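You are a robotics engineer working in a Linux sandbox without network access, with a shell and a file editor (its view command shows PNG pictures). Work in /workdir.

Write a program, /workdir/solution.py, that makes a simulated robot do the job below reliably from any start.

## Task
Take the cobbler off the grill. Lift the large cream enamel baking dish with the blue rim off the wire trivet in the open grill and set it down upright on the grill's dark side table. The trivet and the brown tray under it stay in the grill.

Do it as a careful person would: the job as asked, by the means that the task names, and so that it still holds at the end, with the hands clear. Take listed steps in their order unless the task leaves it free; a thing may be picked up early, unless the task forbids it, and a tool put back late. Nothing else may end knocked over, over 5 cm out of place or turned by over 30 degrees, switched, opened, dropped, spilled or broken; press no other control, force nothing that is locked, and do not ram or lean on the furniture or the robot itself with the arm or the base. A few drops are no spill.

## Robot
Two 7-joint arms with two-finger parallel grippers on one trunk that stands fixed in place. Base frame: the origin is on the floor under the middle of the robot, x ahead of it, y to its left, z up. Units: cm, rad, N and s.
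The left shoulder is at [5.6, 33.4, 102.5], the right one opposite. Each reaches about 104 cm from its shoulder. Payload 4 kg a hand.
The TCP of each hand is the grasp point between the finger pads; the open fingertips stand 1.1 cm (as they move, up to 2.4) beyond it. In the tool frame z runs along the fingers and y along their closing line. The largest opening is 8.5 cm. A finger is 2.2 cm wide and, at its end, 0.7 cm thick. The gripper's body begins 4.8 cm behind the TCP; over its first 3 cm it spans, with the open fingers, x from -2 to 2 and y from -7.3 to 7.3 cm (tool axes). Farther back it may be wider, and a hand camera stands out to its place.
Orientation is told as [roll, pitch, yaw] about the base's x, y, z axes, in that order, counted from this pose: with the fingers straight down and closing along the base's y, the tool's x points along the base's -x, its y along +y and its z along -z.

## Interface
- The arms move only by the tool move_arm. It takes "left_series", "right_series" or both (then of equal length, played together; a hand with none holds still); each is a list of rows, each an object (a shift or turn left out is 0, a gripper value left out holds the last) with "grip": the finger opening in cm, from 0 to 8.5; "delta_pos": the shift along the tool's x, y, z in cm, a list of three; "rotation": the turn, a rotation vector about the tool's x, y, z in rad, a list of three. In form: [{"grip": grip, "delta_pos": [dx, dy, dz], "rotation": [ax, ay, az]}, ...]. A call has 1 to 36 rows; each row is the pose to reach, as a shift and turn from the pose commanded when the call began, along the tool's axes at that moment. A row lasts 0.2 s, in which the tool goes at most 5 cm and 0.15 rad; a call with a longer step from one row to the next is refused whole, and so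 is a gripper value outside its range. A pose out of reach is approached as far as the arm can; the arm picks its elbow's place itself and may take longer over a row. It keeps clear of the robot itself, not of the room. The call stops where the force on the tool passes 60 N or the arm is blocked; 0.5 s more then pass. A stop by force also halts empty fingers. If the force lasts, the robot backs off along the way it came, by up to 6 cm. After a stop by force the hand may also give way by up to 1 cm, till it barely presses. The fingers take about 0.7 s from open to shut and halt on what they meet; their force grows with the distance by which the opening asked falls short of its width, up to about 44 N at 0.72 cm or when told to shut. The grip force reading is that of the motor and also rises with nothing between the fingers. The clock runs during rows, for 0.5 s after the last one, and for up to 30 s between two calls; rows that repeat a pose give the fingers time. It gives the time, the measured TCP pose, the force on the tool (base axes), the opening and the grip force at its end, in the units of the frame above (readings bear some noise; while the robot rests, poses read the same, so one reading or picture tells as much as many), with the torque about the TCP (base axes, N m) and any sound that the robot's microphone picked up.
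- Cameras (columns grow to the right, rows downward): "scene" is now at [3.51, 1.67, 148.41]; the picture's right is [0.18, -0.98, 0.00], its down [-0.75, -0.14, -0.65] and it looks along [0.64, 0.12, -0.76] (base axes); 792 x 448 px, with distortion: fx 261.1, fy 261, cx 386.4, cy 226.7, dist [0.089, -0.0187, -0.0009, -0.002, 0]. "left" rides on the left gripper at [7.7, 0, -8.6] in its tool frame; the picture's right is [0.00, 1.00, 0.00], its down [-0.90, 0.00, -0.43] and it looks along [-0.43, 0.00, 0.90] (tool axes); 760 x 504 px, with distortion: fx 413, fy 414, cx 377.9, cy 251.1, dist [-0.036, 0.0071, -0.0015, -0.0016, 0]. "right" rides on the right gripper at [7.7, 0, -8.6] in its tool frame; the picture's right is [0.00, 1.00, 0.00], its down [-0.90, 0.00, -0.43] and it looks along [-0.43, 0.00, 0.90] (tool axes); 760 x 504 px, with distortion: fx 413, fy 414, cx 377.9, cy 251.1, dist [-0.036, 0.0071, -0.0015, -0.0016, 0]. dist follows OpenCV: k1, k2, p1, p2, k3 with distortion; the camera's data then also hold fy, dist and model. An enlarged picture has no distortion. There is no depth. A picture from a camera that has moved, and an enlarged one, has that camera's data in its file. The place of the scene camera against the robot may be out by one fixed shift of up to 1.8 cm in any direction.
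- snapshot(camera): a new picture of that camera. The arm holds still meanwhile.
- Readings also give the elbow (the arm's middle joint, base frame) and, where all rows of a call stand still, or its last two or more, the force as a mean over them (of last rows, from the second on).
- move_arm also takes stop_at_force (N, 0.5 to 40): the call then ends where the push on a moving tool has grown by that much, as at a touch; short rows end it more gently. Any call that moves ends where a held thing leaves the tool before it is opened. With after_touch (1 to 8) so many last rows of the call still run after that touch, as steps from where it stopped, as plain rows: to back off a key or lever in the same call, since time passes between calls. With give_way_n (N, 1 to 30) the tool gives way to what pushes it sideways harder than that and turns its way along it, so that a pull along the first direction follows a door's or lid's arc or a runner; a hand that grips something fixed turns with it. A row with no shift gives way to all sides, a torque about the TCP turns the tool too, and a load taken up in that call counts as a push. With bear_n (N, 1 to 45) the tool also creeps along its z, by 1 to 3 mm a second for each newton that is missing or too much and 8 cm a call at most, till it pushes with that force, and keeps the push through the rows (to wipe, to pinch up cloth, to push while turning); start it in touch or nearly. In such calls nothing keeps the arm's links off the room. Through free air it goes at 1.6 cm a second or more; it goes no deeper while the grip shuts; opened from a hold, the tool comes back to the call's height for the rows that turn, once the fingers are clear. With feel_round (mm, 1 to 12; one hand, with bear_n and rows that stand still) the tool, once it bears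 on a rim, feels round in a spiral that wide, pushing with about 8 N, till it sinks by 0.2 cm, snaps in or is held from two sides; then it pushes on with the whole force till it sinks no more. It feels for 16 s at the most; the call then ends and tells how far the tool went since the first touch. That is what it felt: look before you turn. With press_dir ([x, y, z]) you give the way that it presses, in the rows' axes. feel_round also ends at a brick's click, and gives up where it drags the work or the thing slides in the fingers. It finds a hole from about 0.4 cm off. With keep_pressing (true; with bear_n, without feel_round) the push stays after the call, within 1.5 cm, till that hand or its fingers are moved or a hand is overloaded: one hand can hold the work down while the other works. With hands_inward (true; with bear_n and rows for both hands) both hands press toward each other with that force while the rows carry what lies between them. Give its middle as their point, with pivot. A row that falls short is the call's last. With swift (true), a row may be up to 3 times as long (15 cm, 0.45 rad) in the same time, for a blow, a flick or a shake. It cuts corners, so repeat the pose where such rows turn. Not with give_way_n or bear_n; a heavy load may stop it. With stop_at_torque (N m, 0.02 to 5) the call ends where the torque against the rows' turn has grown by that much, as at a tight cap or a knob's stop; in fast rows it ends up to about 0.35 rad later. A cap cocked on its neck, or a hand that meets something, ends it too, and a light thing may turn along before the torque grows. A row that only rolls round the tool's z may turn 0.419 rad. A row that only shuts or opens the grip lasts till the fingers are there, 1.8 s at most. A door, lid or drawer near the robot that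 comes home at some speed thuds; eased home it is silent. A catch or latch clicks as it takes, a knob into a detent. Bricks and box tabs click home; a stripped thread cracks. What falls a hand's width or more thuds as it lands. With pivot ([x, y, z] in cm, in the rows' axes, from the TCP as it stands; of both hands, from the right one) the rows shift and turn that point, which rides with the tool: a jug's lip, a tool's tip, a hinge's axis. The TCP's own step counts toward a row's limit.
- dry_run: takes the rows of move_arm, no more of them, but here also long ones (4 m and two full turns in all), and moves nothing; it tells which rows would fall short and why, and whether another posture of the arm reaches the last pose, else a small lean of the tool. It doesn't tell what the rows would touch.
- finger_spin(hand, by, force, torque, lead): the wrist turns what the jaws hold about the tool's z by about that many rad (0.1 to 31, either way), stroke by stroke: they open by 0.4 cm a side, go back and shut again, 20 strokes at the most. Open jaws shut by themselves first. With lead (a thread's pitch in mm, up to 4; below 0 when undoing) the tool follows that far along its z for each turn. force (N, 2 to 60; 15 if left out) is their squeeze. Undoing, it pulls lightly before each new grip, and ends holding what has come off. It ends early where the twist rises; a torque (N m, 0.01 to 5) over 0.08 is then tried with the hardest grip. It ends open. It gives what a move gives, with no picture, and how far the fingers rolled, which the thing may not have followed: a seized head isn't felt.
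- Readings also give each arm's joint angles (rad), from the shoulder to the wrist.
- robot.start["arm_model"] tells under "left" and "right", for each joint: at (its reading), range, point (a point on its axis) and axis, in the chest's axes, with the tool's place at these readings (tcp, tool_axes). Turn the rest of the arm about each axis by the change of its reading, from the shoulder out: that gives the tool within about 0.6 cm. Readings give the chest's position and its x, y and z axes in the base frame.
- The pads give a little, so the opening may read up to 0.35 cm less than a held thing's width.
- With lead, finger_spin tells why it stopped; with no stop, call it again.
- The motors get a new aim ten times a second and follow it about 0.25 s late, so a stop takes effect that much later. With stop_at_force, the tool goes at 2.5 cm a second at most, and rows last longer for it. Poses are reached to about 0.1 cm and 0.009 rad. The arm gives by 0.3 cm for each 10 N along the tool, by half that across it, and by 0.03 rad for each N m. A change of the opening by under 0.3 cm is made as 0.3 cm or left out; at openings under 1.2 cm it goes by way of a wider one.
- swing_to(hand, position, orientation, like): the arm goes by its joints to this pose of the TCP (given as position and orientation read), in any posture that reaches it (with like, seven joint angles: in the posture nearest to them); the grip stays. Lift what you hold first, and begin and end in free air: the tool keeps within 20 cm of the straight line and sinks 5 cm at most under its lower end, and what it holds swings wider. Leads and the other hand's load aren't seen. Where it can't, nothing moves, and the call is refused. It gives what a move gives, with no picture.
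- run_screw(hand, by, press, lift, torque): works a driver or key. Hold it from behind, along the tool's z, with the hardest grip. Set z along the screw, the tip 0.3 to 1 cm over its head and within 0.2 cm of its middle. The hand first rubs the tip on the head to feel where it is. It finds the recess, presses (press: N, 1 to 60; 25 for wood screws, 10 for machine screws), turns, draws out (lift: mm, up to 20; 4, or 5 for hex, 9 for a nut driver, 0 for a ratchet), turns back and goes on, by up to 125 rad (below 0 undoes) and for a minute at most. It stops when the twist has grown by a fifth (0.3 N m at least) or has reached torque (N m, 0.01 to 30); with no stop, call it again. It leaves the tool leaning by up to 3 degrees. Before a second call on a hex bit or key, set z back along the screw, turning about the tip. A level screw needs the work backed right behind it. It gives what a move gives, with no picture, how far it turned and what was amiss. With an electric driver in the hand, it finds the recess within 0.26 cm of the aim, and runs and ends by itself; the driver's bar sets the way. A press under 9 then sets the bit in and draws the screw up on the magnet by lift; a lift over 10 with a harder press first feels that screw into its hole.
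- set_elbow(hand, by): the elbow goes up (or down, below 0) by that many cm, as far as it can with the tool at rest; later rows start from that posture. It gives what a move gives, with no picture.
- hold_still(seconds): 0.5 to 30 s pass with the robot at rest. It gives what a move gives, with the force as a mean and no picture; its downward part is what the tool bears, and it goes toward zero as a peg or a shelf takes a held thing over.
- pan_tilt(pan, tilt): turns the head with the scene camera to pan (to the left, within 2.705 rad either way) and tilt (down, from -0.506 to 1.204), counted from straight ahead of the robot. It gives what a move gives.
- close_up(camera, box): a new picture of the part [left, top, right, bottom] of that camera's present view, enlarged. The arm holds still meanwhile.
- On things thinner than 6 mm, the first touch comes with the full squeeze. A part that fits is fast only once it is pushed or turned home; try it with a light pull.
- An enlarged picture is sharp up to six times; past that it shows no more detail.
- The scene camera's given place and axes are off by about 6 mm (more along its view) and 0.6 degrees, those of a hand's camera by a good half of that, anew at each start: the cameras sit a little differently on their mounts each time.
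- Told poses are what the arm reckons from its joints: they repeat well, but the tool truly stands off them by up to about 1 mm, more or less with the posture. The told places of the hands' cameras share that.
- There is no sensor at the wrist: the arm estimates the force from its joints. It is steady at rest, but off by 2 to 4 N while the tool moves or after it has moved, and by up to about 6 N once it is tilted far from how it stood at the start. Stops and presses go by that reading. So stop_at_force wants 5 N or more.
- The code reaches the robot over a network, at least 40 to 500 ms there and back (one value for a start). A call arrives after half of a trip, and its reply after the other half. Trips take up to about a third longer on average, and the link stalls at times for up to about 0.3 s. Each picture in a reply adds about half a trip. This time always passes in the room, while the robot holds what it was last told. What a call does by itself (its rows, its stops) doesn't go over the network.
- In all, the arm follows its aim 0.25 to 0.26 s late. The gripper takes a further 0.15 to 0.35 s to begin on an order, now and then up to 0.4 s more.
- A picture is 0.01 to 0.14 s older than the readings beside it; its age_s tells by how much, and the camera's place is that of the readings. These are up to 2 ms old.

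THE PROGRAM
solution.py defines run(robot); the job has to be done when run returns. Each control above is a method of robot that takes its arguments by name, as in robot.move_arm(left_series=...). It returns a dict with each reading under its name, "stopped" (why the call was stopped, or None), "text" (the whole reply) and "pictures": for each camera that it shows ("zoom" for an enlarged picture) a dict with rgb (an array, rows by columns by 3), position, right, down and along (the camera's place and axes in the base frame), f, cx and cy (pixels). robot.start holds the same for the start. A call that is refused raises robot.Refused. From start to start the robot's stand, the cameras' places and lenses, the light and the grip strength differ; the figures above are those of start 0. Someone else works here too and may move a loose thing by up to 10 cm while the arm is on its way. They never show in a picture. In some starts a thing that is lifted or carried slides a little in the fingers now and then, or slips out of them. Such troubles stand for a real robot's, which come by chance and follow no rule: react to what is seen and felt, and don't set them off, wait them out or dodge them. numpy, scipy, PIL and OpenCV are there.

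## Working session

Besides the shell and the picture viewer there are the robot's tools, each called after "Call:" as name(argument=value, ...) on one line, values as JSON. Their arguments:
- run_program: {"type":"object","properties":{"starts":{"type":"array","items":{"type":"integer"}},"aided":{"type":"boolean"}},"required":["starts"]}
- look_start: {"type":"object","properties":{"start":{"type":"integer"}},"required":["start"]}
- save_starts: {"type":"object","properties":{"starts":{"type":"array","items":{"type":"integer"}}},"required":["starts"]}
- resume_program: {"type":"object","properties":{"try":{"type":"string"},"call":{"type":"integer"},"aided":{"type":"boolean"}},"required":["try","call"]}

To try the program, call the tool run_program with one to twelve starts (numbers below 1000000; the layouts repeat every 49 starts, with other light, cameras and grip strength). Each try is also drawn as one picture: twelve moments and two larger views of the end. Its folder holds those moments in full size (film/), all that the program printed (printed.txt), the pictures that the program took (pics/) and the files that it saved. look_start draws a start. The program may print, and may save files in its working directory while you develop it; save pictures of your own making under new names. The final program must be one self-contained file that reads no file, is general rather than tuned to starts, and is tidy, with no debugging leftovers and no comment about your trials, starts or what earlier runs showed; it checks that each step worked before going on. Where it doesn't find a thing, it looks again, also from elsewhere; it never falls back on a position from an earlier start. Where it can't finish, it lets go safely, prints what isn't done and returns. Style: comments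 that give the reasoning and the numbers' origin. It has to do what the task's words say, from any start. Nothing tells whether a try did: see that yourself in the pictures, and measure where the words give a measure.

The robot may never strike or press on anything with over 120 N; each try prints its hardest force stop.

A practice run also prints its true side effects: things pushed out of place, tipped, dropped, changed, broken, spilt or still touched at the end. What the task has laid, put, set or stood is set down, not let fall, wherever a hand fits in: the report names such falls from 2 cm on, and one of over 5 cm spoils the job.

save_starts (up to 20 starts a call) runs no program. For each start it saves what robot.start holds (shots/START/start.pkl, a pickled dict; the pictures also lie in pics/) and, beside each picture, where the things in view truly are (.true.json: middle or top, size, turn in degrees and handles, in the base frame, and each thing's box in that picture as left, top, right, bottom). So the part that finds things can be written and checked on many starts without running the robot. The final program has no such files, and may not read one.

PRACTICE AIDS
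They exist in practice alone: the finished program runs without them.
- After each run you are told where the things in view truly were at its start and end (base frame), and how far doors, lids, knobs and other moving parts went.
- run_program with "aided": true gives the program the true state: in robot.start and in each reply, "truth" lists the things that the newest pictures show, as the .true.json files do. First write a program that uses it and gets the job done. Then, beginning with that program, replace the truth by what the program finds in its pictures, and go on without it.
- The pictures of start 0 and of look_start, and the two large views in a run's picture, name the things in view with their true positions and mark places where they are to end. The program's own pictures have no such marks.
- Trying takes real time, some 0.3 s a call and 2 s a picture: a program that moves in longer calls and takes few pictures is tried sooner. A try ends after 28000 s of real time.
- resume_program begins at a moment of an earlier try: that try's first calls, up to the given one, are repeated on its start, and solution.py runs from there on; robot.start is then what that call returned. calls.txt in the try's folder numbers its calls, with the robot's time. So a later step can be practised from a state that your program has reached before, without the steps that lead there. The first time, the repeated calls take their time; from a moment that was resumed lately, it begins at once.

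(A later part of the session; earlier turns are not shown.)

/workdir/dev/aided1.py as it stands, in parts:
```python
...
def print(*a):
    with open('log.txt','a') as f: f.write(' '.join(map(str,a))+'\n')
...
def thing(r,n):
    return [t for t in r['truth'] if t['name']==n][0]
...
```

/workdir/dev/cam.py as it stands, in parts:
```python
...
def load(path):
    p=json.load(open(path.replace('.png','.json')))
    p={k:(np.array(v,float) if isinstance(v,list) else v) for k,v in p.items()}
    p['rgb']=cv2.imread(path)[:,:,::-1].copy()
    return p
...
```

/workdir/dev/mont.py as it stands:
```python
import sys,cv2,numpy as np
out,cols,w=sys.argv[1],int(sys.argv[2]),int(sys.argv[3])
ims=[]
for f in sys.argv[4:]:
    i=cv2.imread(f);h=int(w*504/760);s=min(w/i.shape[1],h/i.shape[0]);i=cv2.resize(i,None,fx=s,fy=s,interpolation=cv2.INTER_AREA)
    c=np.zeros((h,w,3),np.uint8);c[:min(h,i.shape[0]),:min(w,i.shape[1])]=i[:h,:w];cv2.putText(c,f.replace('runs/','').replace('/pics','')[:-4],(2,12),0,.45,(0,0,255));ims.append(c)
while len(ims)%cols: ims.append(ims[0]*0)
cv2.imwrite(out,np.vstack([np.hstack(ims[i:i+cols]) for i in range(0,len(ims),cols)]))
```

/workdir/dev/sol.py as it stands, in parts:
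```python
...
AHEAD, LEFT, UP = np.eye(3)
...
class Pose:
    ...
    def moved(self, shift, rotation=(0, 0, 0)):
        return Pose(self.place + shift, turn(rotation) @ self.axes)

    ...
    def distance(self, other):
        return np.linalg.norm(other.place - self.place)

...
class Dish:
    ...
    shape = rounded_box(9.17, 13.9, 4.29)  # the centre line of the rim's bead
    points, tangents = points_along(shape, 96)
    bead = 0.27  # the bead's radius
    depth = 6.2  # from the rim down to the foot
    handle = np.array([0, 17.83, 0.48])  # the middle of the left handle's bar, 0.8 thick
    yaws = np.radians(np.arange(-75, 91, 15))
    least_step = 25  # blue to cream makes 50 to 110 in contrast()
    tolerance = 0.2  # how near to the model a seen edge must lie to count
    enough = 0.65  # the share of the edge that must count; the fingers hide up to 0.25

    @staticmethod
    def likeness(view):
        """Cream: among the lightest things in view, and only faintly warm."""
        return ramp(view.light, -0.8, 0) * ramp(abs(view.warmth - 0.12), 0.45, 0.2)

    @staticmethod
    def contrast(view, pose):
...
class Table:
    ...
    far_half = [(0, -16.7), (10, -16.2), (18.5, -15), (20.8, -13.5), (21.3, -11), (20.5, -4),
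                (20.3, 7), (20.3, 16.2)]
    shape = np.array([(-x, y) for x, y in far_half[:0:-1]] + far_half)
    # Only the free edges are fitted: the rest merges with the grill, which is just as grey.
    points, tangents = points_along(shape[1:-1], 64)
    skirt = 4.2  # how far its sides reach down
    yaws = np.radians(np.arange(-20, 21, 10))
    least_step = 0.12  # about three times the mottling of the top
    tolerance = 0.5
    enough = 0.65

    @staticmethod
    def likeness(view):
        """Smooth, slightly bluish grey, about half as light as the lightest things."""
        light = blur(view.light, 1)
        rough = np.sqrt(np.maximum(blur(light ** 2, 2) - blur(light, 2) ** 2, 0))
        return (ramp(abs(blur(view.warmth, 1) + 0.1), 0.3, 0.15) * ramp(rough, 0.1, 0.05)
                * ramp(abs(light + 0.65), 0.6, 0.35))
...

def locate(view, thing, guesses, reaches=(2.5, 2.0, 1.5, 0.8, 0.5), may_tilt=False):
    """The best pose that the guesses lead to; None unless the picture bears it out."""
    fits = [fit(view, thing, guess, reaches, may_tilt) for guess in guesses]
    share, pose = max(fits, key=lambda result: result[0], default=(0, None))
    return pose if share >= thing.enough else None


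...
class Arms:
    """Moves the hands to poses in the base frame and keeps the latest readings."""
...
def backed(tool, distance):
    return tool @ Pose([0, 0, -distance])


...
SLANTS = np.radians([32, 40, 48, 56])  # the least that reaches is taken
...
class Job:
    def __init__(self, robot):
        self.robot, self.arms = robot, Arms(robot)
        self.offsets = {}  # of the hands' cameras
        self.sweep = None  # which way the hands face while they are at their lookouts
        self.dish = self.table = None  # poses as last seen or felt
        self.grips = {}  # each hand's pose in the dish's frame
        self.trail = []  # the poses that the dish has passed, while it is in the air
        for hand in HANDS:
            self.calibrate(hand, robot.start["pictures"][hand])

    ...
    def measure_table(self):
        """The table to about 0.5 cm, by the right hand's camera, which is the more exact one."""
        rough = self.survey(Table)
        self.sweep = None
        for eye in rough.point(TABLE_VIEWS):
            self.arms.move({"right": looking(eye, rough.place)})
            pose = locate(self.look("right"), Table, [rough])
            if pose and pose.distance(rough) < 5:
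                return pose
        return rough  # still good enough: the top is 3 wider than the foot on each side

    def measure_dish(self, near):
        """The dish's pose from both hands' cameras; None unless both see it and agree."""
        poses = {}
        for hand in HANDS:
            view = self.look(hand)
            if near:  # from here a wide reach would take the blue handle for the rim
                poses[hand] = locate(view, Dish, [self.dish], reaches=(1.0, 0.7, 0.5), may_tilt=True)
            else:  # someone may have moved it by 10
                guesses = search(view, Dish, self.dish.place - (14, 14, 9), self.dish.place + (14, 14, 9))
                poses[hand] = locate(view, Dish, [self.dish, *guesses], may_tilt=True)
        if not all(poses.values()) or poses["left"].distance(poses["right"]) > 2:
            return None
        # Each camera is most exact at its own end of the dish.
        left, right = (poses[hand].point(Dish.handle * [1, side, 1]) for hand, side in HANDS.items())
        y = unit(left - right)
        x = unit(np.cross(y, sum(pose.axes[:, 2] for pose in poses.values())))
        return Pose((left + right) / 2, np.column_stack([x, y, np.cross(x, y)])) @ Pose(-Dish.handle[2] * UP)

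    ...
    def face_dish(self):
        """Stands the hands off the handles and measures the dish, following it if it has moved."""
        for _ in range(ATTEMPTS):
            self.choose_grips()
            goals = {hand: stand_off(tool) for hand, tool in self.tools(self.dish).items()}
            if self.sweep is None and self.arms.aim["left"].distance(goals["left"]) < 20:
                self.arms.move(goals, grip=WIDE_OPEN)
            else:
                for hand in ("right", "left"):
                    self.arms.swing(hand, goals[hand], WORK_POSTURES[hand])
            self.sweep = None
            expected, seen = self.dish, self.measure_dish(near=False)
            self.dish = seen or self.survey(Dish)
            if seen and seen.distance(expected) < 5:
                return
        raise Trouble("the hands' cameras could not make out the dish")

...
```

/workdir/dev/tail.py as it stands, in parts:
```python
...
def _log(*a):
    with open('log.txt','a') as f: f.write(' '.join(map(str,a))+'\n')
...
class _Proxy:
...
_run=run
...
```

```bash
cd /workdir; cut -c1-250 runs/009_start0/log.txt; grep -v -e fit -e snapshot runs/009_start48/log.txt | cut -c1-200 | tail -22
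```

```text
1 swing_to swing<park<survey 11.4   | [ 43.43  50.03 121.57] F[ 1. -0. -1.] w8.51 q[-0.53 -0.24  0.26  1.85 -0.63  0.97  1.02] | [ 42.93 -16.74 113.19] F[ 0. -0. -1.] w8.51 q[-0.02  0.26 -0.59  1.33  0.14  1.6   2.59]
2 swing_to swing<park<survey 15.3   | [ 43.43  50.03 121.58] F[ 1. -0.  1.] w8.51 q[-0.53 -0.24  0.26  1.85 -0.63  0.97  1.02] | [ 46.9  -53.99 121.84] F[ 1.  1. -3.] w8.51 q[-1.06  0.35 -0.02  1.31 -0.94  1.75  1.8 ]
3 pan_tilt park<survey {'pan': 0.0, 'tilt': 0.72}
4 snapshot look<survey {'camera': 'scene'}
5 close_up close_up<survey {'camera': 'scene', 'box': [195, 174, 345, 224]}
    fit baking dish [ 76.  35. 100.] -> [ 74.43  34.1  101.09] [ 0.    0.   -0.01] 1.0
6 snapshot look<survey<measure_table {'camera': 'scene'}
7 close_up close_up<survey<measure_table {'camera': 'scene', 'box': [414, 174, 556, 304]}
    fit side table [ 74. -22.  91.] -> [ 74.63 -24.    90.35] [0.   0.   0.35] 0.98
8 move_arm measure_table 19.9   | [ 43.42  50.03 121.58] F[ 2. -0. -0.] w8.51 | [ 51.33 -44.73 124.01] F[-0. -2. -1.] w8.51
9 snapshot look<measure_table {'camera': 'right'}
    fit side table [ 74.63 -24.    90.35] -> [ 74.93 -26.37  88.28] [ 0.    0.   -0.35] 0.97
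10 swing_to swing<face_dish 26.1   | [ 43.42  50.03 121.58] F[ 2.  0. -1.] w8.51 q[-0.53 -0.24  0.26  1.85 -0.63  0.97  1.01] | [ 65.94   6.67 114.12] F[-0. -0. -0.] w8.51 q[ 0.51  0.44  0.09  1.38 -0.73  0.55 -0.19]
11 swing_to swing<face_dish 30.3   | [ 65.96  61.51 114.14] F[ 0. -1. -1.] w8.51 q[-0.94  0.94 -0.5   0.53 -0.53  1.64  0.35] | [ 65.95   6.65 114.16] F[ 0.  1. -1.] w8.51 q[ 0.51  0.44  0.09  1.38 -0.73  0.55 -0.19]
12 snapshot look<measure_dish<face_dish {'camera': 'left'}
    fit baking dish [ 74.43  34.1  101.09] -> [75.53 33.19 98.66] [-0.13  0.18  0.29] 0.98
    fit baking dish [75.43 32.1  98.09] -> [75.53 33.21 98.68] [-0.12  0.17  0.33] 0.98
    fit baking dish [ 76.43  39.1  101.09] -> [75.53 33.19 98.66] [-0.13  0.15  0.28] 0.98
    fit baking dish [75.43 34.1  95.09] -> [75.54 36.24 98.75] [-5.78  1.08 -1.12] 0.59
13 snapshot look<measure_dish<face_dish {'camera': 'right'}
    fit baking dish [ 74.43  34.1  101.09] -> [75.53 32.67 98.69] [ 0.54  0.55 -0.3 ] 0.97
    fit baking dish [75.43 34.1  98.09] -> [75.52 32.66 98.69] [ 0.55  0.5  -0.31] 0.98
    fit baking dish [77.43 32.1  95.09] -> [75.39 28.3  98.65] [-2.99 -0.56 -2.86] 0.52
    fit baking dish [74.43 33.1  95.09] -> [73.85 31.78 97.41] [-5.61  3.56 12.1 ] 0.32
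14 move_arm take 37.7   | [ 71.77  54.91 103.3 ] F[0. 0. 2.] w8.51 | [ 71.73  10.95 103.26] F[ 0. -0.  1.] w8.51
15 snapshot look<measure_dish<take {'camera': 'left'}
    fit baking dish [75.44 32.93 98.57] -> [75.49 33.13 98.63] [-0.24  0.16 -0.03] 0.82
16 snapshot look<measure_dish<take {'camera': 'right'}
    fit baking dish [75.44 32.93 98.57] -> [75.51 32.63 98.77] [ 0.55  0.68 -0.07] 0.81
17 move_arm take 39.7   | [ 72.86  53.67 102.03] F[-0. -1.  1.] w2.35 | [ 72.86  12.04 102.09] F[-1. -2.  1.] w2.35
18 move_arm set_fingers<take 41.1   | [ 72.85  53.7  102.07] F[-0. -1.  1.] w2.35 | [ 72.85  12.01 102.12] F[-1. -2.  1.] w2.35
19 dry_run every row is in reach
20 move_arm take 44.8   | [75.5  50.66 99.01] F[ 0. -0.  0.] w2.35 | [75.49 15.05 99.06] F[-3. -2. -1.] w2.35
21 move_arm set_fingers<take 46.8   | [75.5  50.56 99.19] F[-0. -2.  2.] w0.81 | [75.51 14.99 98.99] F[-1. -4. -0.] w0.81
22 move_arm carry 49.2   | [ 75.56  50.64 101.71] F[ 1. -1. -8.] w0.81 | [ 75.59  15.08 101.54] F[ 0.  1. -9.] w0.81
23 move_arm carry 53.5   | [ 75.45  36.01 101.77] F[ 2.  1. -8.] w0.81 | [ 75.33   0.15 101.61] F[ -0.  -3. -11.] w0.81
24 move_arm carry 57.7   | [ 75.32  21.15 101.76] F[ 0.  1. -9.] w0.81 | [ 75.15 -14.72 101.72] F[ -1.  -2. -12.] w0.81
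25 move_arm carry 62.0   | [ 75.16   6.32 101.69] F[ 1.  2. -8.] w0.81 | [ 74.93 -29.55 101.72] F[ -1.  -3. -10.] w0.81
26 move_arm carry 66.2   | [ 75.08  -8.45 101.61] F[ 1.  2. -9.] w0.84 | [ 74.81 -44.51 101.8 ] F[ -0.  -4. -10.] w0.81
27 move_arm put_down 70.7   | [75.06 -8.45 98.04] F[ 1.  3. -7.] w0.84 | [ 74.81 -44.54  98.24] F[-1. -4. -9.] w0.81
28 move_arm put_down 75.3 STOP stopped in row 19 (left hand): the force on the tool changed by as muc  | [75.11 -8.5  95.63] F[ 2.  1. -6.] w0.84 | [ 74.78 -44.6   95.11] F[-0. -5. -9.] w0.81
29 move_arm put_down 76.8   | [75.16 -8.42 95.65] F[ 3.  1. -4.] w0.84 | [ 74.79 -44.5   95.03] F[-1. -5. -8.] w0.81
30 move_arm put_down 78.2   | [75.16 -8.45 95.67] F[-1.  2.  4.] w0.84 | [ 74.78 -44.57  94.88] F[-0. -5. -6.] w0.81
31 move_arm put_down 79.7   | [75.17 -8.44 95.68] F[-0.  0.  3.] w0.84 | [ 74.77 -44.56  94.85] F[-1. -4. -5.] w0.81
32 move_arm put_down 81.1   | [75.16 -8.42 95.68] F[0. 0. 4.] w0.84 | [ 74.81 -44.54  94.84] F[-3. -4. -1.] w0.81
33 move_arm set_fingers<let_go 83.8   | [75.07 -8.35 95.68] F[ 0. -1.  1.] w2.35 | [ 74.82 -44.52  94.87] F[ 0. -2.  2.] w2.44
34 move_arm let_go 87.6   | [71.45 -4.27 99.45] F[ 1. -2.  0.] w2.35 | [ 71.02 -48.52  98.6 ] F[ 1.  0. -1.] w2.44
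35 move_arm face_dish 89.4   | [ 66.5    0.72 106.78] F[ 0. -2.  0.] w8.48 | [ 66.33 -54.2  106.93] F[-0. -1. -1.] w8.51
36 snapshot look<measure_dish<face_dish {'camera': 'left'}
    fit baking dish [ 74.88 -26.77  93.78] -> [ 74.98 -26.22  94.55] [0.05 0.17 0.32] 0.97
    fit baking dish [ 74.88 -27.77  93.78] -> [ 74.98 -26.23  94.54] [0.05 0.14 0.36] 0.96
    fit baking dish [ 74.88 -26.77  90.78] -> [ 74.98 -26.23  94.54] [0.05 0.17 0.33] 0.97
    fit baking dish [ 78.88 -31.77  84.78] -> [ 78.68 -33.95  84.31] [-4.98 11.41 86.49] 0.51
37 snapshot look<measure_dish<face_dish {'camera': 'right'}
    fit baking dish [ 74.88 -26.77  93.78] -> [ 74.91 -26.78  94.64] [ 0.77  0.51 -0.41] 0.98
    fit baking dish [ 74.88 -19.77  87.78] -> [ 74.75 -27.03  93.17] [-6.07  0.96  0.59] 0.69
    fit baking dish [ 75.88 -24.77  93.78] -> [ 74.92 -26.77  94.64] [ 0.78  0.52 -0.42] 0.98
    fit baking dish [ 78.88 -20.77  84.78] -> [ 78.69 -18.66  84.24] [12.23 -5.31 92.98] 0.61
5 close_up close_up<survey {'camera': 'scene', 'box': [171, 171, 360, 238]}
7 close_up close_up<survey<measure_table {'camera': 'scene', 'box': [446, 169, 654, 347]}
8 move_arm measure_table 13.3   | [ 43.39  49.99 121.56] F[-0.  2. -1.] w8.53 | [ 45.55 -52.1  124.66] F[ 4. -2. -2.] w8.53
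10 move_arm face_dish 19.9   | [ 60.8   54.56 114.35] F[-1.  2.  2.] w8.53 | [ 60.94  -0.29 114.3 ] F[ 5. -2. -0.] w8.53
13 move_arm take 26.8   | [ 66.57  49.46 103.5 ] F[0. 2. 0.] w8.53 | [ 67.15   5.45 103.52] F[ 5. -2. -3.] w8.53
16 move_arm take 29.0   | [ 67.71  48.37 102.33] F[-2.  2.  0.] w2.41 | [ 68.23   6.65 102.3 ] F[ 5. -1. -3.] w2.38
17 move_arm set_fingers<take 30.4   | [ 67.71  48.37 102.34] F[-2.  2.  0.] w2.41 | [ 68.23   6.66 102.32] F[ 5. -2. -3.] w2.38
18 dry_run every row is in reach
19 move_arm take 33.9   | [70.38 45.36 99.31] F[-1.  3.  0.] w2.41 | [70.81  9.7  99.3 ] F[ 4. -2. -2.] w2.38
20 move_arm set_fingers<take 35.6   | [70.34 45.51 99.15] F[-1.  5. -0.] w0.79 | [70.81  9.84 99.42] F[ 6. -0. -1.] w0.79
21 move_arm carry 39.1   | [ 70.45  45.39 102.15] F[-2.  2. -8.] w0.79 | [ 70.82   9.73 102.18] F[  4.  -1. -10.] w0.79
22 move_arm carry 43.3   | [ 70.23  30.95 102.14] F[-1.  9. -8.] w0.83 | [ 70.67  -5.34 102.28] F[  5.  -7. -12.] w0.83
23 move_arm carry 47.4   | [ 70.05  16.37 102.1 ] F[-1.  8. -9.] w0.83 | [ 70.56 -20.07 102.44] F[  4.  -6. -11.] w0.83
24 move_arm carry 51.6   | [ 69.83   1.69 102.01] F[ -2.   6. -10.] w0.83 | [ 70.27 -34.77 102.44] F[  4.  -7. -10.] w0.83
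25 move_arm carry 55.7   | [ 69.68 -13.02 101.87] F[ -1.   9. -10.] w0.83 | [ 70.07 -49.5  102.36] F[  5.  -7. -10.] w0.83
26 move_arm put_down 60.1   | [ 69.61 -12.99  98.38] F[-2.  8. -9.] w0.83 | [ 70.04 -49.48  98.87] F[ 4. -8. -8.] w0.83
27 move_arm put_down 64.7   | [ 69.71 -13.08  95.62] F[-2.  6. -2.] w0.83 | [ 70.05 -49.59  95.62] F[ 5. -8. -7.] w0.83
28 move_arm put_down 66.6 STOP stopped in row 7 (right hand): the force on the tool changed by as muc  | [ 69.63 -13.15  95.65] F[ 1.  2. -6.] w0.83 | [ 70.14 -49.65  95.5 ] F[ 4. -2. -8.] w0.83
29 move_arm put_down 68.0   | [ 69.63 -13.15  95.66] F[-0. -0. -6.] w0.83 | [ 70.1  -49.65  95.48] F[ 6. -2. -2.] w0.83
30 move_arm set_fingers<let_go 71.3   | [ 69.67 -13.11  95.64] F[0. 2. 0.] w2.41 | [ 70.07 -49.62  95.37] F[ 4. -1. -1.] w2.38
31 move_arm let_go 75.1   | [65.97 -8.93 99.9 ] F[-1.  2.  1.] w2.41 | [ 66.39 -53.78  99.29] F[ 4. -1. -1.] w2.38
32 move_arm face_dish 77.0   | [ 61.02  -3.77 107.78] F[-1.  2. -1.] w8.53 | [ 61.77 -58.64 107.89] F[ 4. -2. -2.] w8.5
```

View /workdir/runs/009_start0/film.png

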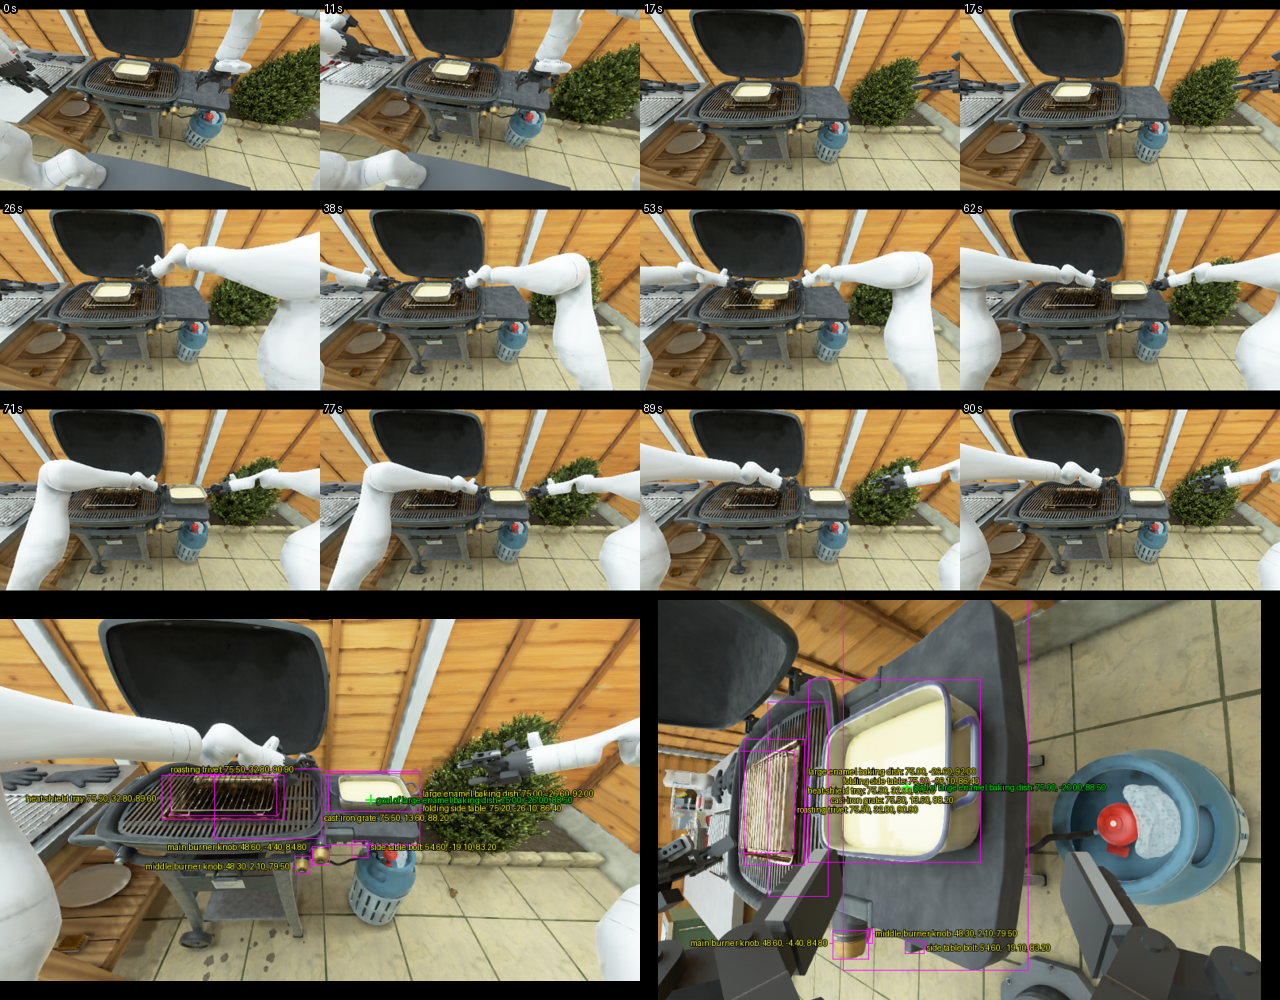

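```bash
cd /workdir; python - <<'EOF'
s=open('dev/sol.py').read()
def rep(a,b):
    global s
    assert s.count(a)==1,(a,s.count(a));s=s.replace(a,b)
rep("enough = 0.65  # the share of the edge that must count; the fingers hide up to 0.25","enough = 0.8  # the share of the edge that must count; a false match reaches 0.7 at most")
rep("    tolerance = 0.5\n    enough = 0.65","    tolerance = 0.5\n    enough = 0.7")
rep('''def locate(view, thing, guesses, reaches=(2.5, 2.0, 1.5, 0.8, 0.5), may_tilt=False):
    """The best pose that the guesses lead to; None unless the picture bears it out."""''',
'''def locate(view, thing, guesses, reaches=(2.5, 2.0, 1.5, 0.8, 0.5), may_tilt=False, hidden=0.0):
    """The best pose that the guesses lead to; None unless the edge that is not hidden bears it out."""''')
rep("return pose if share >= thing.enough else None","return pose if share >= thing.enough * (1 - hidden) else None")
rep('''            if near:  # from here a wide reach would take the blue handle for the rim
                poses[hand] = locate(view, Dish, [self.dish], reaches=(1.0, 0.7, 0.5), may_tilt=True)
''','''            if near:  # a finger hides some rim, and a wide reach would take the handle for it
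                poses[hand] = locate(view, Dish, [self.dish], (1.0, 0.7, 0.5), may_tilt=True, hidden=0.2)
''')
rep("        self.sweep = None  # which way the hands face while they are at their lookouts\n",
    "        self.sweep = None  # the sweep of the lookouts; None while the hands are at the dish\n")
rep('''        rough = self.survey(Table)
        self.sweep = None
''','''        rough = self.survey(Table)
''')
rep('''            if self.sweep is None and self.arms.aim["left"].distance(goals["left"]) < 20:
''','''            if self.sweep is None:
''')
open('dev/sol.py','w').write(s)
EOF
cat > dev/inject.py <<'EOF'
import sys,pickle
modes={}
for a in sys.argv[1:]:
    i,m=a.split('=');s=pickle.load(open(f'shots/{i}/start.pkl','rb'));modes[tuple(s['left_position'])+tuple(s['right_position'])]=m
open('solution.py','w').write(open('dev/sol.py').read()+open('dev/tail.py').read()+f'\n_MODES={modes!r}\n'+'''
def run(robot):
    global SLANTS
    key=np.r_[robot.start['left_position'],robot.start['right_position']]
    mode=_MODES[min(_MODES,key=lambda k:np.linalg.norm(key-k))];_log('MODE',mode);kind,_,arg=mode.partition(':');arg=arg.split(',')
    if kind=='slant': SLANTS=np.radians([float(arg[0])])
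    if kind in('slip','block'):
        mv=Arms.move;st={'n':0}
        def move(self,goals,pace=3.,touch=None,**grip):
            import inspect
            if inspect.stack()[1].function=='carry':
                st['n']+=1
                if st['n']==int(arg[0]):
                    if kind=='block': mv(self,goals,pace);return False
                    mv(self,goals,pace);hs=arg[1:]
                    mv(self,{h:self.aim[h] for h in hs},grip=2.4)
                    home={h:self.aim[h] for h in hs}
                    mv(self,{h:backed(self.aim[h],4) for h in hs},pace=2.)
                    mv(self,{h:self.aim[h] for h in hs},grip=0)
                    return False
            return mv(self,goals,pace,touch,**grip)
        Arms.move=move
    if kind=='blind':
        lk=Job.look;st={'n':0}
        def look(self,camera):
            v=lk(self,camera)
            if 'scene' in arg and camera=='scene' or str(self.sweep) in arg:
                v.light*=0;v.warmth=v.warmth*0+2;v.rgb*=0
            return v
        Job.look=look
    if kind=='moved':
        sv=Job.survey;st={'n':0}
        def survey(self,thing):
            p=sv(self,thing);st['n']+=1
            return p.moved(np.array([float(arg[0]),float(arg[1]),0]),float(arg[2])*UP) if st['n']==1 else p
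        Job.survey=survey
    _run(_Proxy(robot))
''')
EOF
python dev/inject.py 1=slant:40 5=slant:48 2=slant:56 3=blind:scene 4=blind:0,-1 6=moved:10,0,0 7=moved:-7,7,.3 8=moved:0,-10,0 9=block:3
```

```text
(no output)
```

Call:
run_program(starts=[1,5,2,3,4,6,7,8,9], aided=true)

```text
start 1: the program ran to its end; ended at 86 s after 36 calls; force stops 0; side effects: none; picture: runs/010_start1/film.png
truly, at the start (base frame, cm): large enamel baking dish middle [70.5, 22.8, 96.1], turned -90.0 degrees; grill side table top [70.0, -36.0, 88.5], turned -90.0 degrees; igniter button middle [45.0, 55.0, 81.2], slid to -0.0 (shut 0.0, open 0.6); main burner knob middle [43.6, -14.4, 84.8], turned to 0.0 degrees (shut 0.0, open 160.0); side table bolt middle [49.6, -29.1, 83.2], slid to -0.0 (shut 0.0, open 8.6); middle burner knob middle [43.3, -7.9, 79.5], turned to 0.0 degrees (shut 0.0, open 160.0)
truly, at the end (base frame, cm): large enamel baking dish middle [69.7, -36.0, 92.0], turned -90.0 degrees; grill side table top [70.0, -36.0, 88.5], turned -90.0 degrees; cast-iron grate middle [70.5, 3.6, 88.2], turned -90.0 degrees; main burner knob middle [43.6, -14.4, 84.8], turned to 0.0 degrees (shut 0.0, open 160.0); middle burner knob middle [43.3, -7.9, 79.5], turned to 0.0 degrees (shut 0.0, open 160.0); side table bolt middle [49.6, -29.1, 83.2], slid to 0.0 (shut 0.0, open 8.6); folding side table middle [70.2, -36.1, 86.4], turned to 0.2 degrees (shut 88.0, open 0.0); roasting trivet middle [70.5, 22.8, 90.9], turned -90.0 degrees; heat-shield tray middle [70.5, 22.8, 89.6], turned -90.0 degrees
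truly, parts that move: igniter button slides from 0 (shut) to 6 (open) mm: -0 at the start, -0 to -0 on the way, -0 at the end; main burner knob turns from 0 (shut) to 160 (open) degrees: 0 at the start, 0 to 0 on the way, 0 at the end; side table bolt slides from 0 (shut) to 86 (open) mm: -0 at the start, -0 to -0 on the way, 0 at the end; middle burner knob turns from 0 (shut) to 160 (open) degrees: 0 at the start, 0 to 0 on the way, 0 at the end; folding side table turns from 88 (shut) to 0 (open) degrees: 0.2 at the start, 0.2 to 0.2 on the way, 0.2 at the end; grease drawer slides from 0 (shut) to 240 (open) mm: 0 at the start, 0 to 0 on the way, 0 at the end; grill lid turns from 0 (shut) to 88 (open) degrees: 88 at the start, 88 to 88 on the way, 88 at the end; gas regulator switch turns from 0 (shut) to 90 (open) degrees: 0 at the start, 0 to 0 on the way, 0 at the end
Done: the dish stands on the side table and the hands are clear.

start 5: the program ran to its end; ended at 88 s after 35 calls; force stops 0; side effects: none; picture: runs/010_start5/film.png
truly, at the start (base frame, cm): large enamel baking dish middle [75.5, 32.8, 96.1], turned -90.0 degrees; grill side table top [75.0, -26.0, 88.5], turned -90.0 degrees; main burner knob middle [48.6, -4.4, 84.8], turned to 0.0 degrees (shut 0.0, open 160.0); side table bolt middle [54.6, -19.1, 83.2], slid to -0.0 (shut 0.0, open 8.6); igniter button middle [50.0, 65.0, 81.2], slid to -0.0 (shut 0.0, open 0.6)
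truly, at the end (base frame, cm): large enamel baking dish middle [75.5, -25.8, 92.0], turned -90.0 degrees; grill side table top [75.0, -26.0, 88.5], turned -90.0 degrees; main burner knob middle [48.6, -4.4, 84.8], turned to 0.0 degrees (shut 0.0, open 160.0); cast-iron grate middle [75.5, 13.6, 88.2], turned -90.0 degrees; middle burner knob middle [48.3, 2.1, 79.5], turned to 0.0 degrees (shut 0.0, open 160.0); side table bolt middle [54.6, -19.1, 83.2], slid to 0.0 (shut 0.0, open 8.6); folding side table middle [75.2, -26.1, 86.4], turned to 0.2 degrees (shut 88.0, open 0.0); roasting trivet middle [75.5, 32.8, 90.9], turned -90.0 degrees; heat-shield tray middle [75.5, 32.8, 89.6], turned -90.0 degrees
truly, parts that move: main burner knob turns from 0 (shut) to 160 (open) degrees: 0 at the start, 0 to 0 on the way, 0 at the end; side table bolt slides from 0 (shut) to 86 (open) mm: -0 at the start, -0 to -0 on the way, 0 at the end; igniter button slides from 0 (shut) to 6 (open) mm: -0 at the start, -0 to -0 on the way, -0 at the end; middle burner knob turns from 0 (shut) to 160 (open) degrees: 0 at the start, 0 to 0 on the way, 0 at the end; folding side table turns from 88 (shut) to 0 (open) degrees: 0.2 at the start, 0.2 to 0.3 on the way, 0.2 at the end; grease drawer slides from 0 (shut) to 240 (open) mm: 0 at the start, 0 to 0 on the way, 0 at the end; grill lid turns from 0 (shut) to 88 (open) degrees: 88 at the start, 88 to 88 on the way, 88 at the end
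Done: the dish stands on the side table and the hands are clear.

start 2: the program ran to its end; ended at 116 s after 45 calls; force stops 0; side effects: none; picture: runs/010_start2/film.png
truly, at the start (base frame, cm): large enamel baking dish middle [65.5, 27.8, 96.1], turned -90.0 degrees; grill side table top [65.0, -31.0, 88.5], turned -90.0 degrees; igniter button middle [40.0, 60.0, 81.2], slid to -0.0 (shut 0.0, open 0.6); main burner knob middle [38.6, -9.4, 84.8], turned to 0.0 degrees (shut 0.0, open 160.0); side table bolt middle [44.6, -24.1, 83.2], slid to -0.0 (shut 0.0, open 8.6); middle burner knob middle [38.3, -2.9, 79.5], turned to 0.0 degrees (shut 0.0, open 160.0); cast-iron grate middle [65.5, 47.0, 88.2], turned -90.0 degrees
truly, at the end (base frame, cm): large enamel baking dish middle [65.5, 27.8, 96.1], turned -90.0 degrees; grill side table top [65.0, -31.0, 88.5], turned -90.0 degrees; cast-iron grate middle [65.5, 47.0, 88.2], turned -90.0 degrees; igniter button middle [40.0, 60.0, 81.2], slid to -0.0 (shut 0.0, open 0.6); roasting trivet middle [65.5, 27.8, 90.9], turned -90.0 degrees; heat-shield tray middle [65.5, 27.8, 89.6], turned -90.0 degrees
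truly, parts that move: igniter button slides from 0 (shut) to 6 (open) mm: -0 at the start, -0 to -0 on the way, -0 at the end; main burner knob turns from 0 (shut) to 160 (open) degrees: 0 at the start, 0 to 0 on the way, 0 at the end; side table bolt slides from 0 (shut) to 86 (open) mm: -0 at the start, -0 to -0 on the way, -0 at the end; middle burner knob turns from 0 (shut) to 160 (open) degrees: 0 at the start, 0 to 0 on the way, 0 at the end; folding side table turns from 88 (shut) to 0 (open) degrees: 0.2 at the start, 0.2 to 0.2 on the way, 0.2 at the end
Not done: the dish is not known to stand on the side table, as the hands' cameras could not make out the dish.

start 3: the program ran to its end; ended at 104 s after 38 calls; force stops 0; side effects: none; picture: runs/010_start3/film.png
truly, at the start (base frame, cm): large enamel baking dish middle [70.5, 32.8, 96.1], turned -90.0 degrees; grill side table top [70.0, -26.0, 88.5], turned -90.0 degrees; igniter button middle [45.0, 65.0, 81.2], slid to -0.0 (shut 0.0, open 0.6); main burner knob middle [43.7, -4.4, 84.8], turned to 0.0 degrees (shut 0.0, open 160.0); side table bolt middle [49.6, -19.1, 83.2], slid to -0.0 (shut 0.0, open 8.6); middle burner knob middle [43.3, 2.1, 79.5], turned to 0.0 degrees (shut 0.0, open 160.0)
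truly, at the end (base frame, cm): large enamel baking dish middle [69.6, -26.5, 92.0], turned -88.0 degrees; grill side table top [70.0, -26.0, 88.5], turned -90.0 degrees; cast-iron grate middle [70.5, 13.6, 88.2], turned -90.0 degrees; main burner knob middle [43.7, -4.4, 84.8], turned to 0.0 degrees (shut 0.0, open 160.0); middle burner knob middle [43.3, 2.1, 79.5], turned to 0.0 degrees (shut 0.0, open 160.0); side table bolt middle [49.6, -19.1, 83.2], slid to 0.0 (shut 0.0, open 8.6); folding side table middle [70.2, -26.1, 86.4], turned to 0.2 degrees (shut 88.0, open 0.0); roasting trivet middle [70.5, 32.8, 90.9], turned -90.0 degrees; heat-shield tray middle [70.5, 32.8, 89.6], turned -90.0 degrees
truly, parts that move: igniter button slides from 0 (shut) to 6 (open) mm: -0 at the start, -0 to -0 on the way, -0 at the end; main burner knob turns from 0 (shut) to 160 (open) degrees: 0 at the start, 0 to 0 on the way, 0 at the end; side table bolt slides from 0 (shut) to 86 (open) mm: -0 at the start, -0 to -0 on the way, 0 at the end; middle burner knob turns from 0 (shut) to 160 (open) degrees: 0 at the start, 0 to 0 on the way, 0 at the end; folding side table turns from 88 (shut) to 0 (open) degrees: 0.2 at the start, 0.2 to 0.3 on the way, 0.2 at the end; grease drawer slides from 0 (shut) to 240 (open) mm: 0 at the start, 0 to 0 on the way, 0 at the end; grill lid turns from 0 (shut) to 88 (open) degrees: 88 at the start, 88 to 88 on the way, 88 at the end; gas regulator switch turns from 0 (shut) to 90 (open) degrees: 0 at the start, 0 to 0 on the way, 0 at the end
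Done: the dish stands on the side table and the hands are clear.

start 4: the program ran to its end; ended at 125 s after 63 calls; force stops 0; side effects: none; picture: runs/010_start4/film.png
truly, at the start (base frame, cm): large enamel baking dish middle [70.5, 27.8, 96.1], turned -90.0 degrees; grill side table top [70.0, -31.0, 88.5], turned -90.0 degrees; igniter button middle [45.0, 60.0, 81.2], slid to -0.0 (shut 0.0, open 0.6); main burner knob middle [43.6, -9.4, 84.8], turned to 0.0 degrees (shut 0.0, open 160.0); side table bolt middle [49.6, -24.1, 83.2], slid to -0.0 (shut 0.0, open 8.6); middle burner knob middle [43.3, -2.9, 79.5], turned to 0.0 degrees (shut 0.0, open 160.0); folding side table middle [70.2, -31.1, 86.4], turned to 0.2 degrees (shut 88.0, open 0.0); cast-iron grate middle [70.5, 47.0, 88.2], turned -90.0 degrees
truly, at the end (base frame, cm): large enamel baking dish middle [70.0, -31.1, 92.0], turned -90.0 degrees; grill side table top [70.0, -31.0, 88.5], turned -90.0 degrees; cast-iron grate middle [70.5, 8.6, 88.2], turned -90.0 degrees; main burner knob middle [43.6, -9.4, 84.8], turned to 0.0 degrees (shut 0.0, open 160.0); middle burner knob middle [43.3, -2.9, 79.5], turned to 0.0 degrees (shut 0.0, open 160.0); side table bolt middle [49.6, -24.1, 83.2], slid to 0.0 (shut 0.0, open 8.6); folding side table middle [70.2, -31.1, 86.4], turned to 0.2 degrees (shut 88.0, open 0.0); roasting trivet middle [70.5, 27.8, 90.9], turned -90.0 degrees; heat-shield tray middle [70.5, 27.8, 89.6], turned -90.0 degrees
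truly, parts that move: igniter button slides from 0 (shut) to 6 (open) mm: -0 at the start, -0 to -0 on the way, -0 at the end; main burner knob turns from 0 (shut) to 160 (open) degrees: 0 at the start, 0 to 0 on the way, 0 at the end; side table bolt slides from 0 (shut) to 86 (open) mm: -0 at the start, -0 to -0 on the way, 0 at the end; middle burner knob turns from 0 (shut) to 160 (open) degrees: 0 at the start, 0 to 0 on the way, 0 at the end; folding side table turns from 88 (shut) to 0 (open) degrees: 0.2 at the start, 0.2 to 0.2 on the way, 0.2 at the end; grease drawer slides from 0 (shut) to 240 (open) mm: 0 at the start, 0 to 0 on the way, 0 at the end; grill lid turns from 0 (shut) to 88 (open) degrees: 88 at the start, 88 to 88 on the way, 88 at the end; gas regulator switch turns from 0 (shut) to 90 (open) degrees: 0 at the start, 0 to 0 on the way, 0 at the end
Done: the dish stands on the side table and the hands are clear.

start 6: the program ran to its end; ended at 109 s after 46 calls; force stops 0; side effects: none; picture: runs/010_start6/film.png
truly, at the start (base frame, cm): large enamel baking dish middle [70.5, 22.8, 96.1], turned -90.0 degrees; grill side table top [70.0, -36.0, 88.5], turned -90.0 degrees; main burner knob middle [43.6, -14.4, 84.8], turned to 0.0 degrees (shut 0.0, open 160.0); igniter button middle [45.0, 55.0, 81.2], slid to -0.0 (shut 0.0, open 0.6); side table bolt middle [49.6, -29.1, 83.2], slid to -0.0 (shut 0.0, open 8.6); middle burner knob middle [43.3, -7.9, 79.5], turned to 0.0 degrees (shut 0.0, open 160.0); folding side table middle [70.2, -36.1, 86.4], turned to 0.2 degrees (shut 88.0, open 0.0)
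truly, at the end (base frame, cm): large enamel baking dish middle [69.9, -36.4, 92.0], turned -90.0 degrees; grill side table top [70.0, -36.0, 88.5], turned -90.0 degrees; cast-iron grate middle [70.5, 3.6, 88.2], turned -90.0 degrees; main burner knob middle [43.6, -14.4, 84.8], turned to 0.0 degrees (shut 0.0, open 160.0); middle burner knob middle [43.3, -7.9, 79.5], turned to 0.0 degrees (shut 0.0, open 160.0); side table bolt middle [49.6, -29.1, 83.2], slid to 0.0 (shut 0.0, open 8.6); folding side table middle [70.2, -36.1, 86.4], turned to 0.2 degrees (shut 88.0, open 0.0); roasting trivet middle [70.5, 22.8, 90.9], turned -90.0 degrees; heat-shield tray middle [70.5, 22.8, 89.6], turned -90.0 degrees
truly, parts that move: main burner knob turns from 0 (shut) to 160 (open) degrees: 0 at the start, 0 to 0 on the way, 0 at the end; igniter button slides from 0 (shut) to 6 (open) mm: -0 at the start, -0 to -0 on the way, -0 at the end; side table bolt slides from 0 (shut) to 86 (open) mm: -0 at the start, -0 to -0 on the way, 0 at the end; middle burner knob turns from 0 (shut) to 160 (open) degrees: 0 at the start, 0 to 0 on the way, 0 at the end; folding side table turns from 88 (shut) to 0 (open) degrees: 0.2 at the start, 0.2 to 0.2 on the way, 0.2 at the end; grease drawer slides from 0 (shut) to 240 (open) mm: 0 at the start, 0 to 0 on the way, 0 at the end; grill lid turns from 0 (shut) to 88 (open) degrees: 88 at the start, 88 to 88 on the way, 88 at the end; gas regulator switch turns from 0 (shut) to 90 (open) degrees: 0 at the start, 0 to 0 on the way, 0 at the end
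Done: the dish stands on the side table and the hands are clear.

start 7: the program ran to its end; ended at 91 s after 39 calls; force stops 0; side effects: none; picture: runs/010_start7/film.png
truly, at the start (base frame, cm): large enamel baking dish middle [65.5, 27.8, 96.1], turned -90.0 degrees; grill side table top [65.0, -31.0, 88.5], turned -90.0 degrees; igniter button middle [40.0, 60.0, 81.2], slid to -0.0 (shut 0.0, open 0.6); main burner knob middle [38.7, -9.4, 84.8], turned to 0.0 degrees (shut 0.0, open 160.0); side table bolt middle [44.6, -24.1, 83.2], slid to -0.0 (shut 0.0, open 8.6); middle burner knob middle [38.3, -2.9, 79.5], turned to 0.0 degrees (shut 0.0, open 160.0); cast-iron grate middle [65.5, 47.0, 88.2], turned -90.0 degrees
truly, at the end (base frame, cm): large enamel baking dish middle [65.1, -30.7, 92.0], turned -90.0 degrees; grill side table top [65.0, -31.0, 88.5], turned -90.0 degrees; cast-iron grate middle [65.5, 8.6, 88.2], turned -90.0 degrees; main burner knob middle [38.7, -9.4, 84.8], turned to 0.0 degrees (shut 0.0, open 160.0); middle burner knob middle [38.3, -2.9, 79.5], turned to 0.0 degrees (shut 0.0, open 160.0); side table bolt middle [44.6, -24.1, 83.2], slid to 0.0 (shut 0.0, open 8.6); folding side table middle [65.2, -31.1, 86.4], turned to 0.2 degrees (shut 88.0, open 0.0); roasting trivet middle [65.5, 27.8, 90.9], turned -90.0 degrees; heat-shield tray middle [65.5, 27.8, 89.6], turned -90.0 degrees
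truly, parts that move: igniter button slides from 0 (shut) to 6 (open) mm: -0 at the start, -0 to -0 on the way, -0 at the end; main burner knob turns from 0 (shut) to 160 (open) degrees: 0 at the start, 0 to 0 on the way, 0 at the end; side table bolt slides from 0 (shut) to 86 (open) mm: -0 at the start, -0 to -0 on the way, 0 at the end; middle burner knob turns from 0 (shut) to 160 (open) degrees: 0 at the start, 0 to 0 on the way, 0 at the end; folding side table turns from 88 (shut) to 0 (open) degrees: 0.2 at the start, 0.2 to 0.2 on the way, 0.2 at the end; grease drawer slides from 0 (shut) to 240 (open) mm: 0 at the start, 0 to 0 on the way, 0 at the end; grill lid turns from 0 (shut) to 88 (open) degrees: 88 at the start, 88 to 88 on the way, 88 at the end; gas regulator switch turns from 0 (shut) to 90 (open) degrees: 0 at the start, 0 to 0 on the way, 0 at the end
Done: the dish stands on the side table and the hands are clear.

start 8: the program ran to its end; ended at 93 s after 40 calls; force stops 0; side effects: none; picture: runs/010_start8/film.png
truly, at the start (base frame, cm): large enamel baking dish middle [70.5, 32.8, 96.1], turned -90.0 degrees; grill side table top [70.0, -26.0, 88.5], turned -90.0 degrees; igniter button middle [45.0, 65.0, 81.2], slid to -0.0 (shut 0.0, open 0.6); main burner knob middle [43.6, -4.4, 84.8], turned to 0.0 degrees (shut 0.0, open 160.0); side table bolt middle [49.6, -19.1, 83.2], slid to -0.0 (shut 0.0, open 8.6); middle burner knob middle [43.3, 2.1, 79.5], turned to 0.0 degrees (shut 0.0, open 160.0)
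truly, at the end (base frame, cm): large enamel baking dish middle [70.0, -26.1, 92.0], turned -90.0 degrees; grill side table top [70.0, -26.0, 88.5], turned -90.0 degrees; cast-iron grate middle [70.5, 13.6, 88.2], turned -90.0 degrees; main burner knob middle [43.6, -4.4, 84.8], turned to 0.0 degrees (shut 0.0, open 160.0); middle burner knob middle [43.3, 2.1, 79.5], turned to 0.0 degrees (shut 0.0, open 160.0); side table bolt middle [49.6, -19.1, 83.2], slid to 0.0 (shut 0.0, open 8.6); folding side table middle [70.2, -26.1, 86.4], turned to 0.2 degrees (shut 88.0, open 0.0); roasting trivet middle [70.5, 32.8, 90.9], turned -90.0 degrees; heat-shield tray middle [70.5, 32.8, 89.6], turned -90.0 degrees
truly, parts that move: igniter button slides from 0 (shut) to 6 (open) mm: -0 at the start, -0 to -0 on the way, -0 at the end; main burner knob turns from 0 (shut) to 160 (open) degrees: 0 at the start, 0 to 0 on the way, 0 at the end; side table bolt slides from 0 (shut) to 86 (open) mm: -0 at the start, -0 to -0 on the way, 0 at the end; middle burner knob turns from 0 (shut) to 160 (open) degrees: 0 at the start, 0 to 0 on the way, 0 at the end; folding side table turns from 88 (shut) to 0 (open) degrees: 0.2 at the start, 0.2 to 0.3 on the way, 0.2 at the end; grease drawer slides from 0 (shut) to 240 (open) mm: 0 at the start, 0 to 0 on the way, 0 at the end; grill lid turns from 0 (shut) to 88 (open) degrees: 88 at the start, 88 to 88 on the way, 88 at the end; gas regulator switch turns from 0 (shut) to 90 (open) degrees: 0 at the start, 0 to 0 on the way, 0 at the end
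Done: the dish stands on the side table and the hands are clear.

start 9: the program ran to its end; ended at 142 s after 61 calls; force stops 0; side effects: none; picture: runs/010_start9/film.png
truly, at the start (base frame, cm): large enamel baking dish middle [70.5, 27.8, 96.1], turned -90.0 degrees; grill side table top [70.0, -31.0, 88.5], turned -90.0 degrees; main burner knob middle [43.6, -9.4, 84.8], turned to 0.0 degrees (shut 0.0, open 160.0); side table bolt middle [49.6, -24.1, 83.2], slid to -0.0 (shut 0.0, open 8.6); igniter button middle [45.0, 60.0, 81.2], slid to -0.0 (shut 0.0, open 0.6); middle burner knob middle [43.3, -2.9, 79.5], turned to 0.0 degrees (shut 0.0, open 160.0); folding side table middle [70.2, -31.1, 86.4], turned to 0.2 degrees (shut 88.0, open 0.0)
truly, at the end (base frame, cm): large enamel baking dish middle [70.0, -31.2, 92.0], turned -90.0 degrees; grill side table top [70.0, -31.0, 88.5], turned -90.0 degrees; cast-iron grate middle [70.5, 8.6, 88.2], turned -90.0 degrees; main burner knob middle [43.6, -9.4, 84.8], turned to 0.0 degrees (shut 0.0, open 160.0); middle burner knob middle [43.3, -2.9, 79.5], turned to 0.0 degrees (shut 0.0, open 160.0); side table bolt middle [49.6, -24.1, 83.2], slid to 0.0 (shut 0.0, open 8.6); folding side table middle [70.2, -31.1, 86.4], turned to 0.2 degrees (shut 88.0, open 0.0); roasting trivet middle [70.5, 27.8, 90.9], turned -90.0 degrees; heat-shield tray middle [70.5, 27.8, 89.6], turned -90.0 degrees
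truly, parts that move: main burner knob turns from 0 (shut) to 160 (open) degrees: 0 at the start, 0 to 0 on the way, 0 at the end; side table bolt slides from 0 (shut) to 86 (open) mm: -0 at the start, -0 to -0 on the way, 0 at the end; igniter button slides from 0 (shut) to 6 (open) mm: -0 at the start, -0 to -0 on the way, -0 at the end; middle burner knob turns from 0 (shut) to 160 (open) degrees: 0 at the start, 0 to 0 on the way, 0 at the end; folding side table turns from 88 (shut) to 0 (open) degrees: 0.2 at the start, 0.2 to 0.2 on the way, 0.2 at the end; grease drawer slides from 0 (shut) to 240 (open) mm: 0 at the start, 0 to 0 on the way, 0 at the end; grill lid turns from 0 (shut) to 88 (open) degrees: 88 at the start, 88 to 88 on the way, 88 at the end; gas regulator switch turns from 0 (shut) to 90 (open) degrees: 0 at the start, 0 to 0 on the way, 0 at the end
Breaking off this attempt: the dish does not hang free.
Done: the dish stands on the side table and the hands are clear.
```

```bash
cd /workdir; cat > dev/fits.py <<'EOF'
import sys,re
for d in sys.argv[1:]:
    out=[];cur=None
    for l in open(d+'/log.txt'):
        if l.startswith('MODE'): out.append(l.strip())
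        elif 'snapshot' in l or 'close_up' in l:
            cur=[('Z' if 'close_up' in l else l.split("'")[3][0])+('n' if 'take' in l else 'v' if 'survey' in l else 't' if 'table' in l else '')];out.append(cur)
        elif l.startswith('    fit'): cur.append(float(l.split()[-1]))
        elif 'STOP' in l and 'put_down' not in l or 'REFUSED' in l or 'short' in l: out.append('!'+l[:90].strip())
    print(d[5:],' '.join(o if isinstance(o,str) else o[0]+(f'{max(o[1:]):.2f}'[1:] if len(o)>1 and max(o[1:])<1 else '1' if len(o)>1 else '-') for o in out))
EOF
python dev/fits.py runs/010_*; grep -A4 -m2 'measure_dish' runs/010_start2/log.txt | cut -c1-150; python dev/mont.py dev/m0.png 3 520 $(ls runs/010_start2/pics/*_left.png | sed -n 2p) $(ls runs/010_start5/pics/*_left.png | sed -n 2,3p) $(ls runs/010_start6/pics/*_left.png | sed -n 2p) $(ls runs/010_start3/pics/*_right.png | sed -n 2p) $(ls runs/010_start3/pics/*_left.png | sed -n 2p)
```

```text
010_start1 MODE slant:40 sv- Zv1 sv- Zv.97 rt.92 l.91 r.93 ln.80 rn.79 l.90 r.90
010_start2 MODE slant:56 sv- Zv.99 sv- Zv.95 rt.94 l.82 r.91 sv- Zv1 l.80 r.90 sv- Zv.99 l.81 r.89 sv- Zv.99 l.81 r.91 sv- Zv.99
010_start3 MODE blind:scene sv- lv.95 sv- lv- rv.80 rt.86 l.94 r.97 ln.81 rn.81 l.98 r.96
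010_start4 MODE blind:0,-1 sv- lv- rv- sv- lv- rv- sv- Zv1 sv- lv- rv- sv- lv- rv- sv- Zv.91 rt.97 l.96 r.94 ln.82 rn.82 l.97 r.97
010_start5 MODE slant:48 sv- Zv1 sv- Zv.98 rt.94 l.85 r.83 ln.76 rn.77 l.81 r.82
010_start6 MODE moved:10,0,0 sv- Zv1 sv- Zv.97 rt.89 l.83 r.55 sv- Zv1 l.98 r.99 ln.82 rn.80 l.96 r.97
010_start7 MODE moved:-7,7,.3 sv- Zv1 sv- Zv.95 rt.95 l.98 r.96 l.97 r.97 ln.82 rn.82 l.98 r.98
010_start8 MODE moved:0,-10,0 sv- Zv1 sv- Zv.97 rt.95 l.98 r.97 l.95 r.97 ln.81 rn.82 l.96 r.96
010_start9 MODE block:3 sv- Zv1 sv- Zv.98 rt.95 l.97 r.97 ln.82 rn.81 l.98 r.98 ln.82 rn.81 l.91 r.94
12 snapshot look<measure_dish<face_dish {'camera': 'left'}
    fit baking dish [64.54 27.56 99.7 ] -> [65.25 27.81 98.89] [ 0.02  0.42 -0.37] 0.82
    fit baking dish [67.54 24.56 96.7 ] -> [65.25 27.8  98.89] [-0.03  0.45 -0.37] 0.81
    fit baking dish [65.54 30.56 96.7 ] -> [64.4  30.54 98.  ] [ 0.59 -9.86  0.45] 0.55
    fit baking dish [63.54 28.56 96.7 ] -> [67.63 26.38 96.38] [ 4.13 -4.45  5.52] 0.56
13 snapshot look<measure_dish<face_dish {'camera': 'right'}
    fit baking dish [64.54 27.56 99.7 ] -> [65.56 27.4  98.89] [0.22 0.37 0.16] 0.82
    fit baking dish [69.54 36.56 90.7 ] -> [67.67 32.05 93.84] [-1.67  0.45 -0.86] 0.91
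    fit baking dish [59.54 22.56 99.7 ] -> [ 57.94  20.47 101.17] [ 0.99  0.31 89.81] 0.48
    fit baking dish [67.54 25.56 96.7 ] -> [67.1  27.91 96.88] [-5.72 -5.32 -7.6 ] 0.59
```

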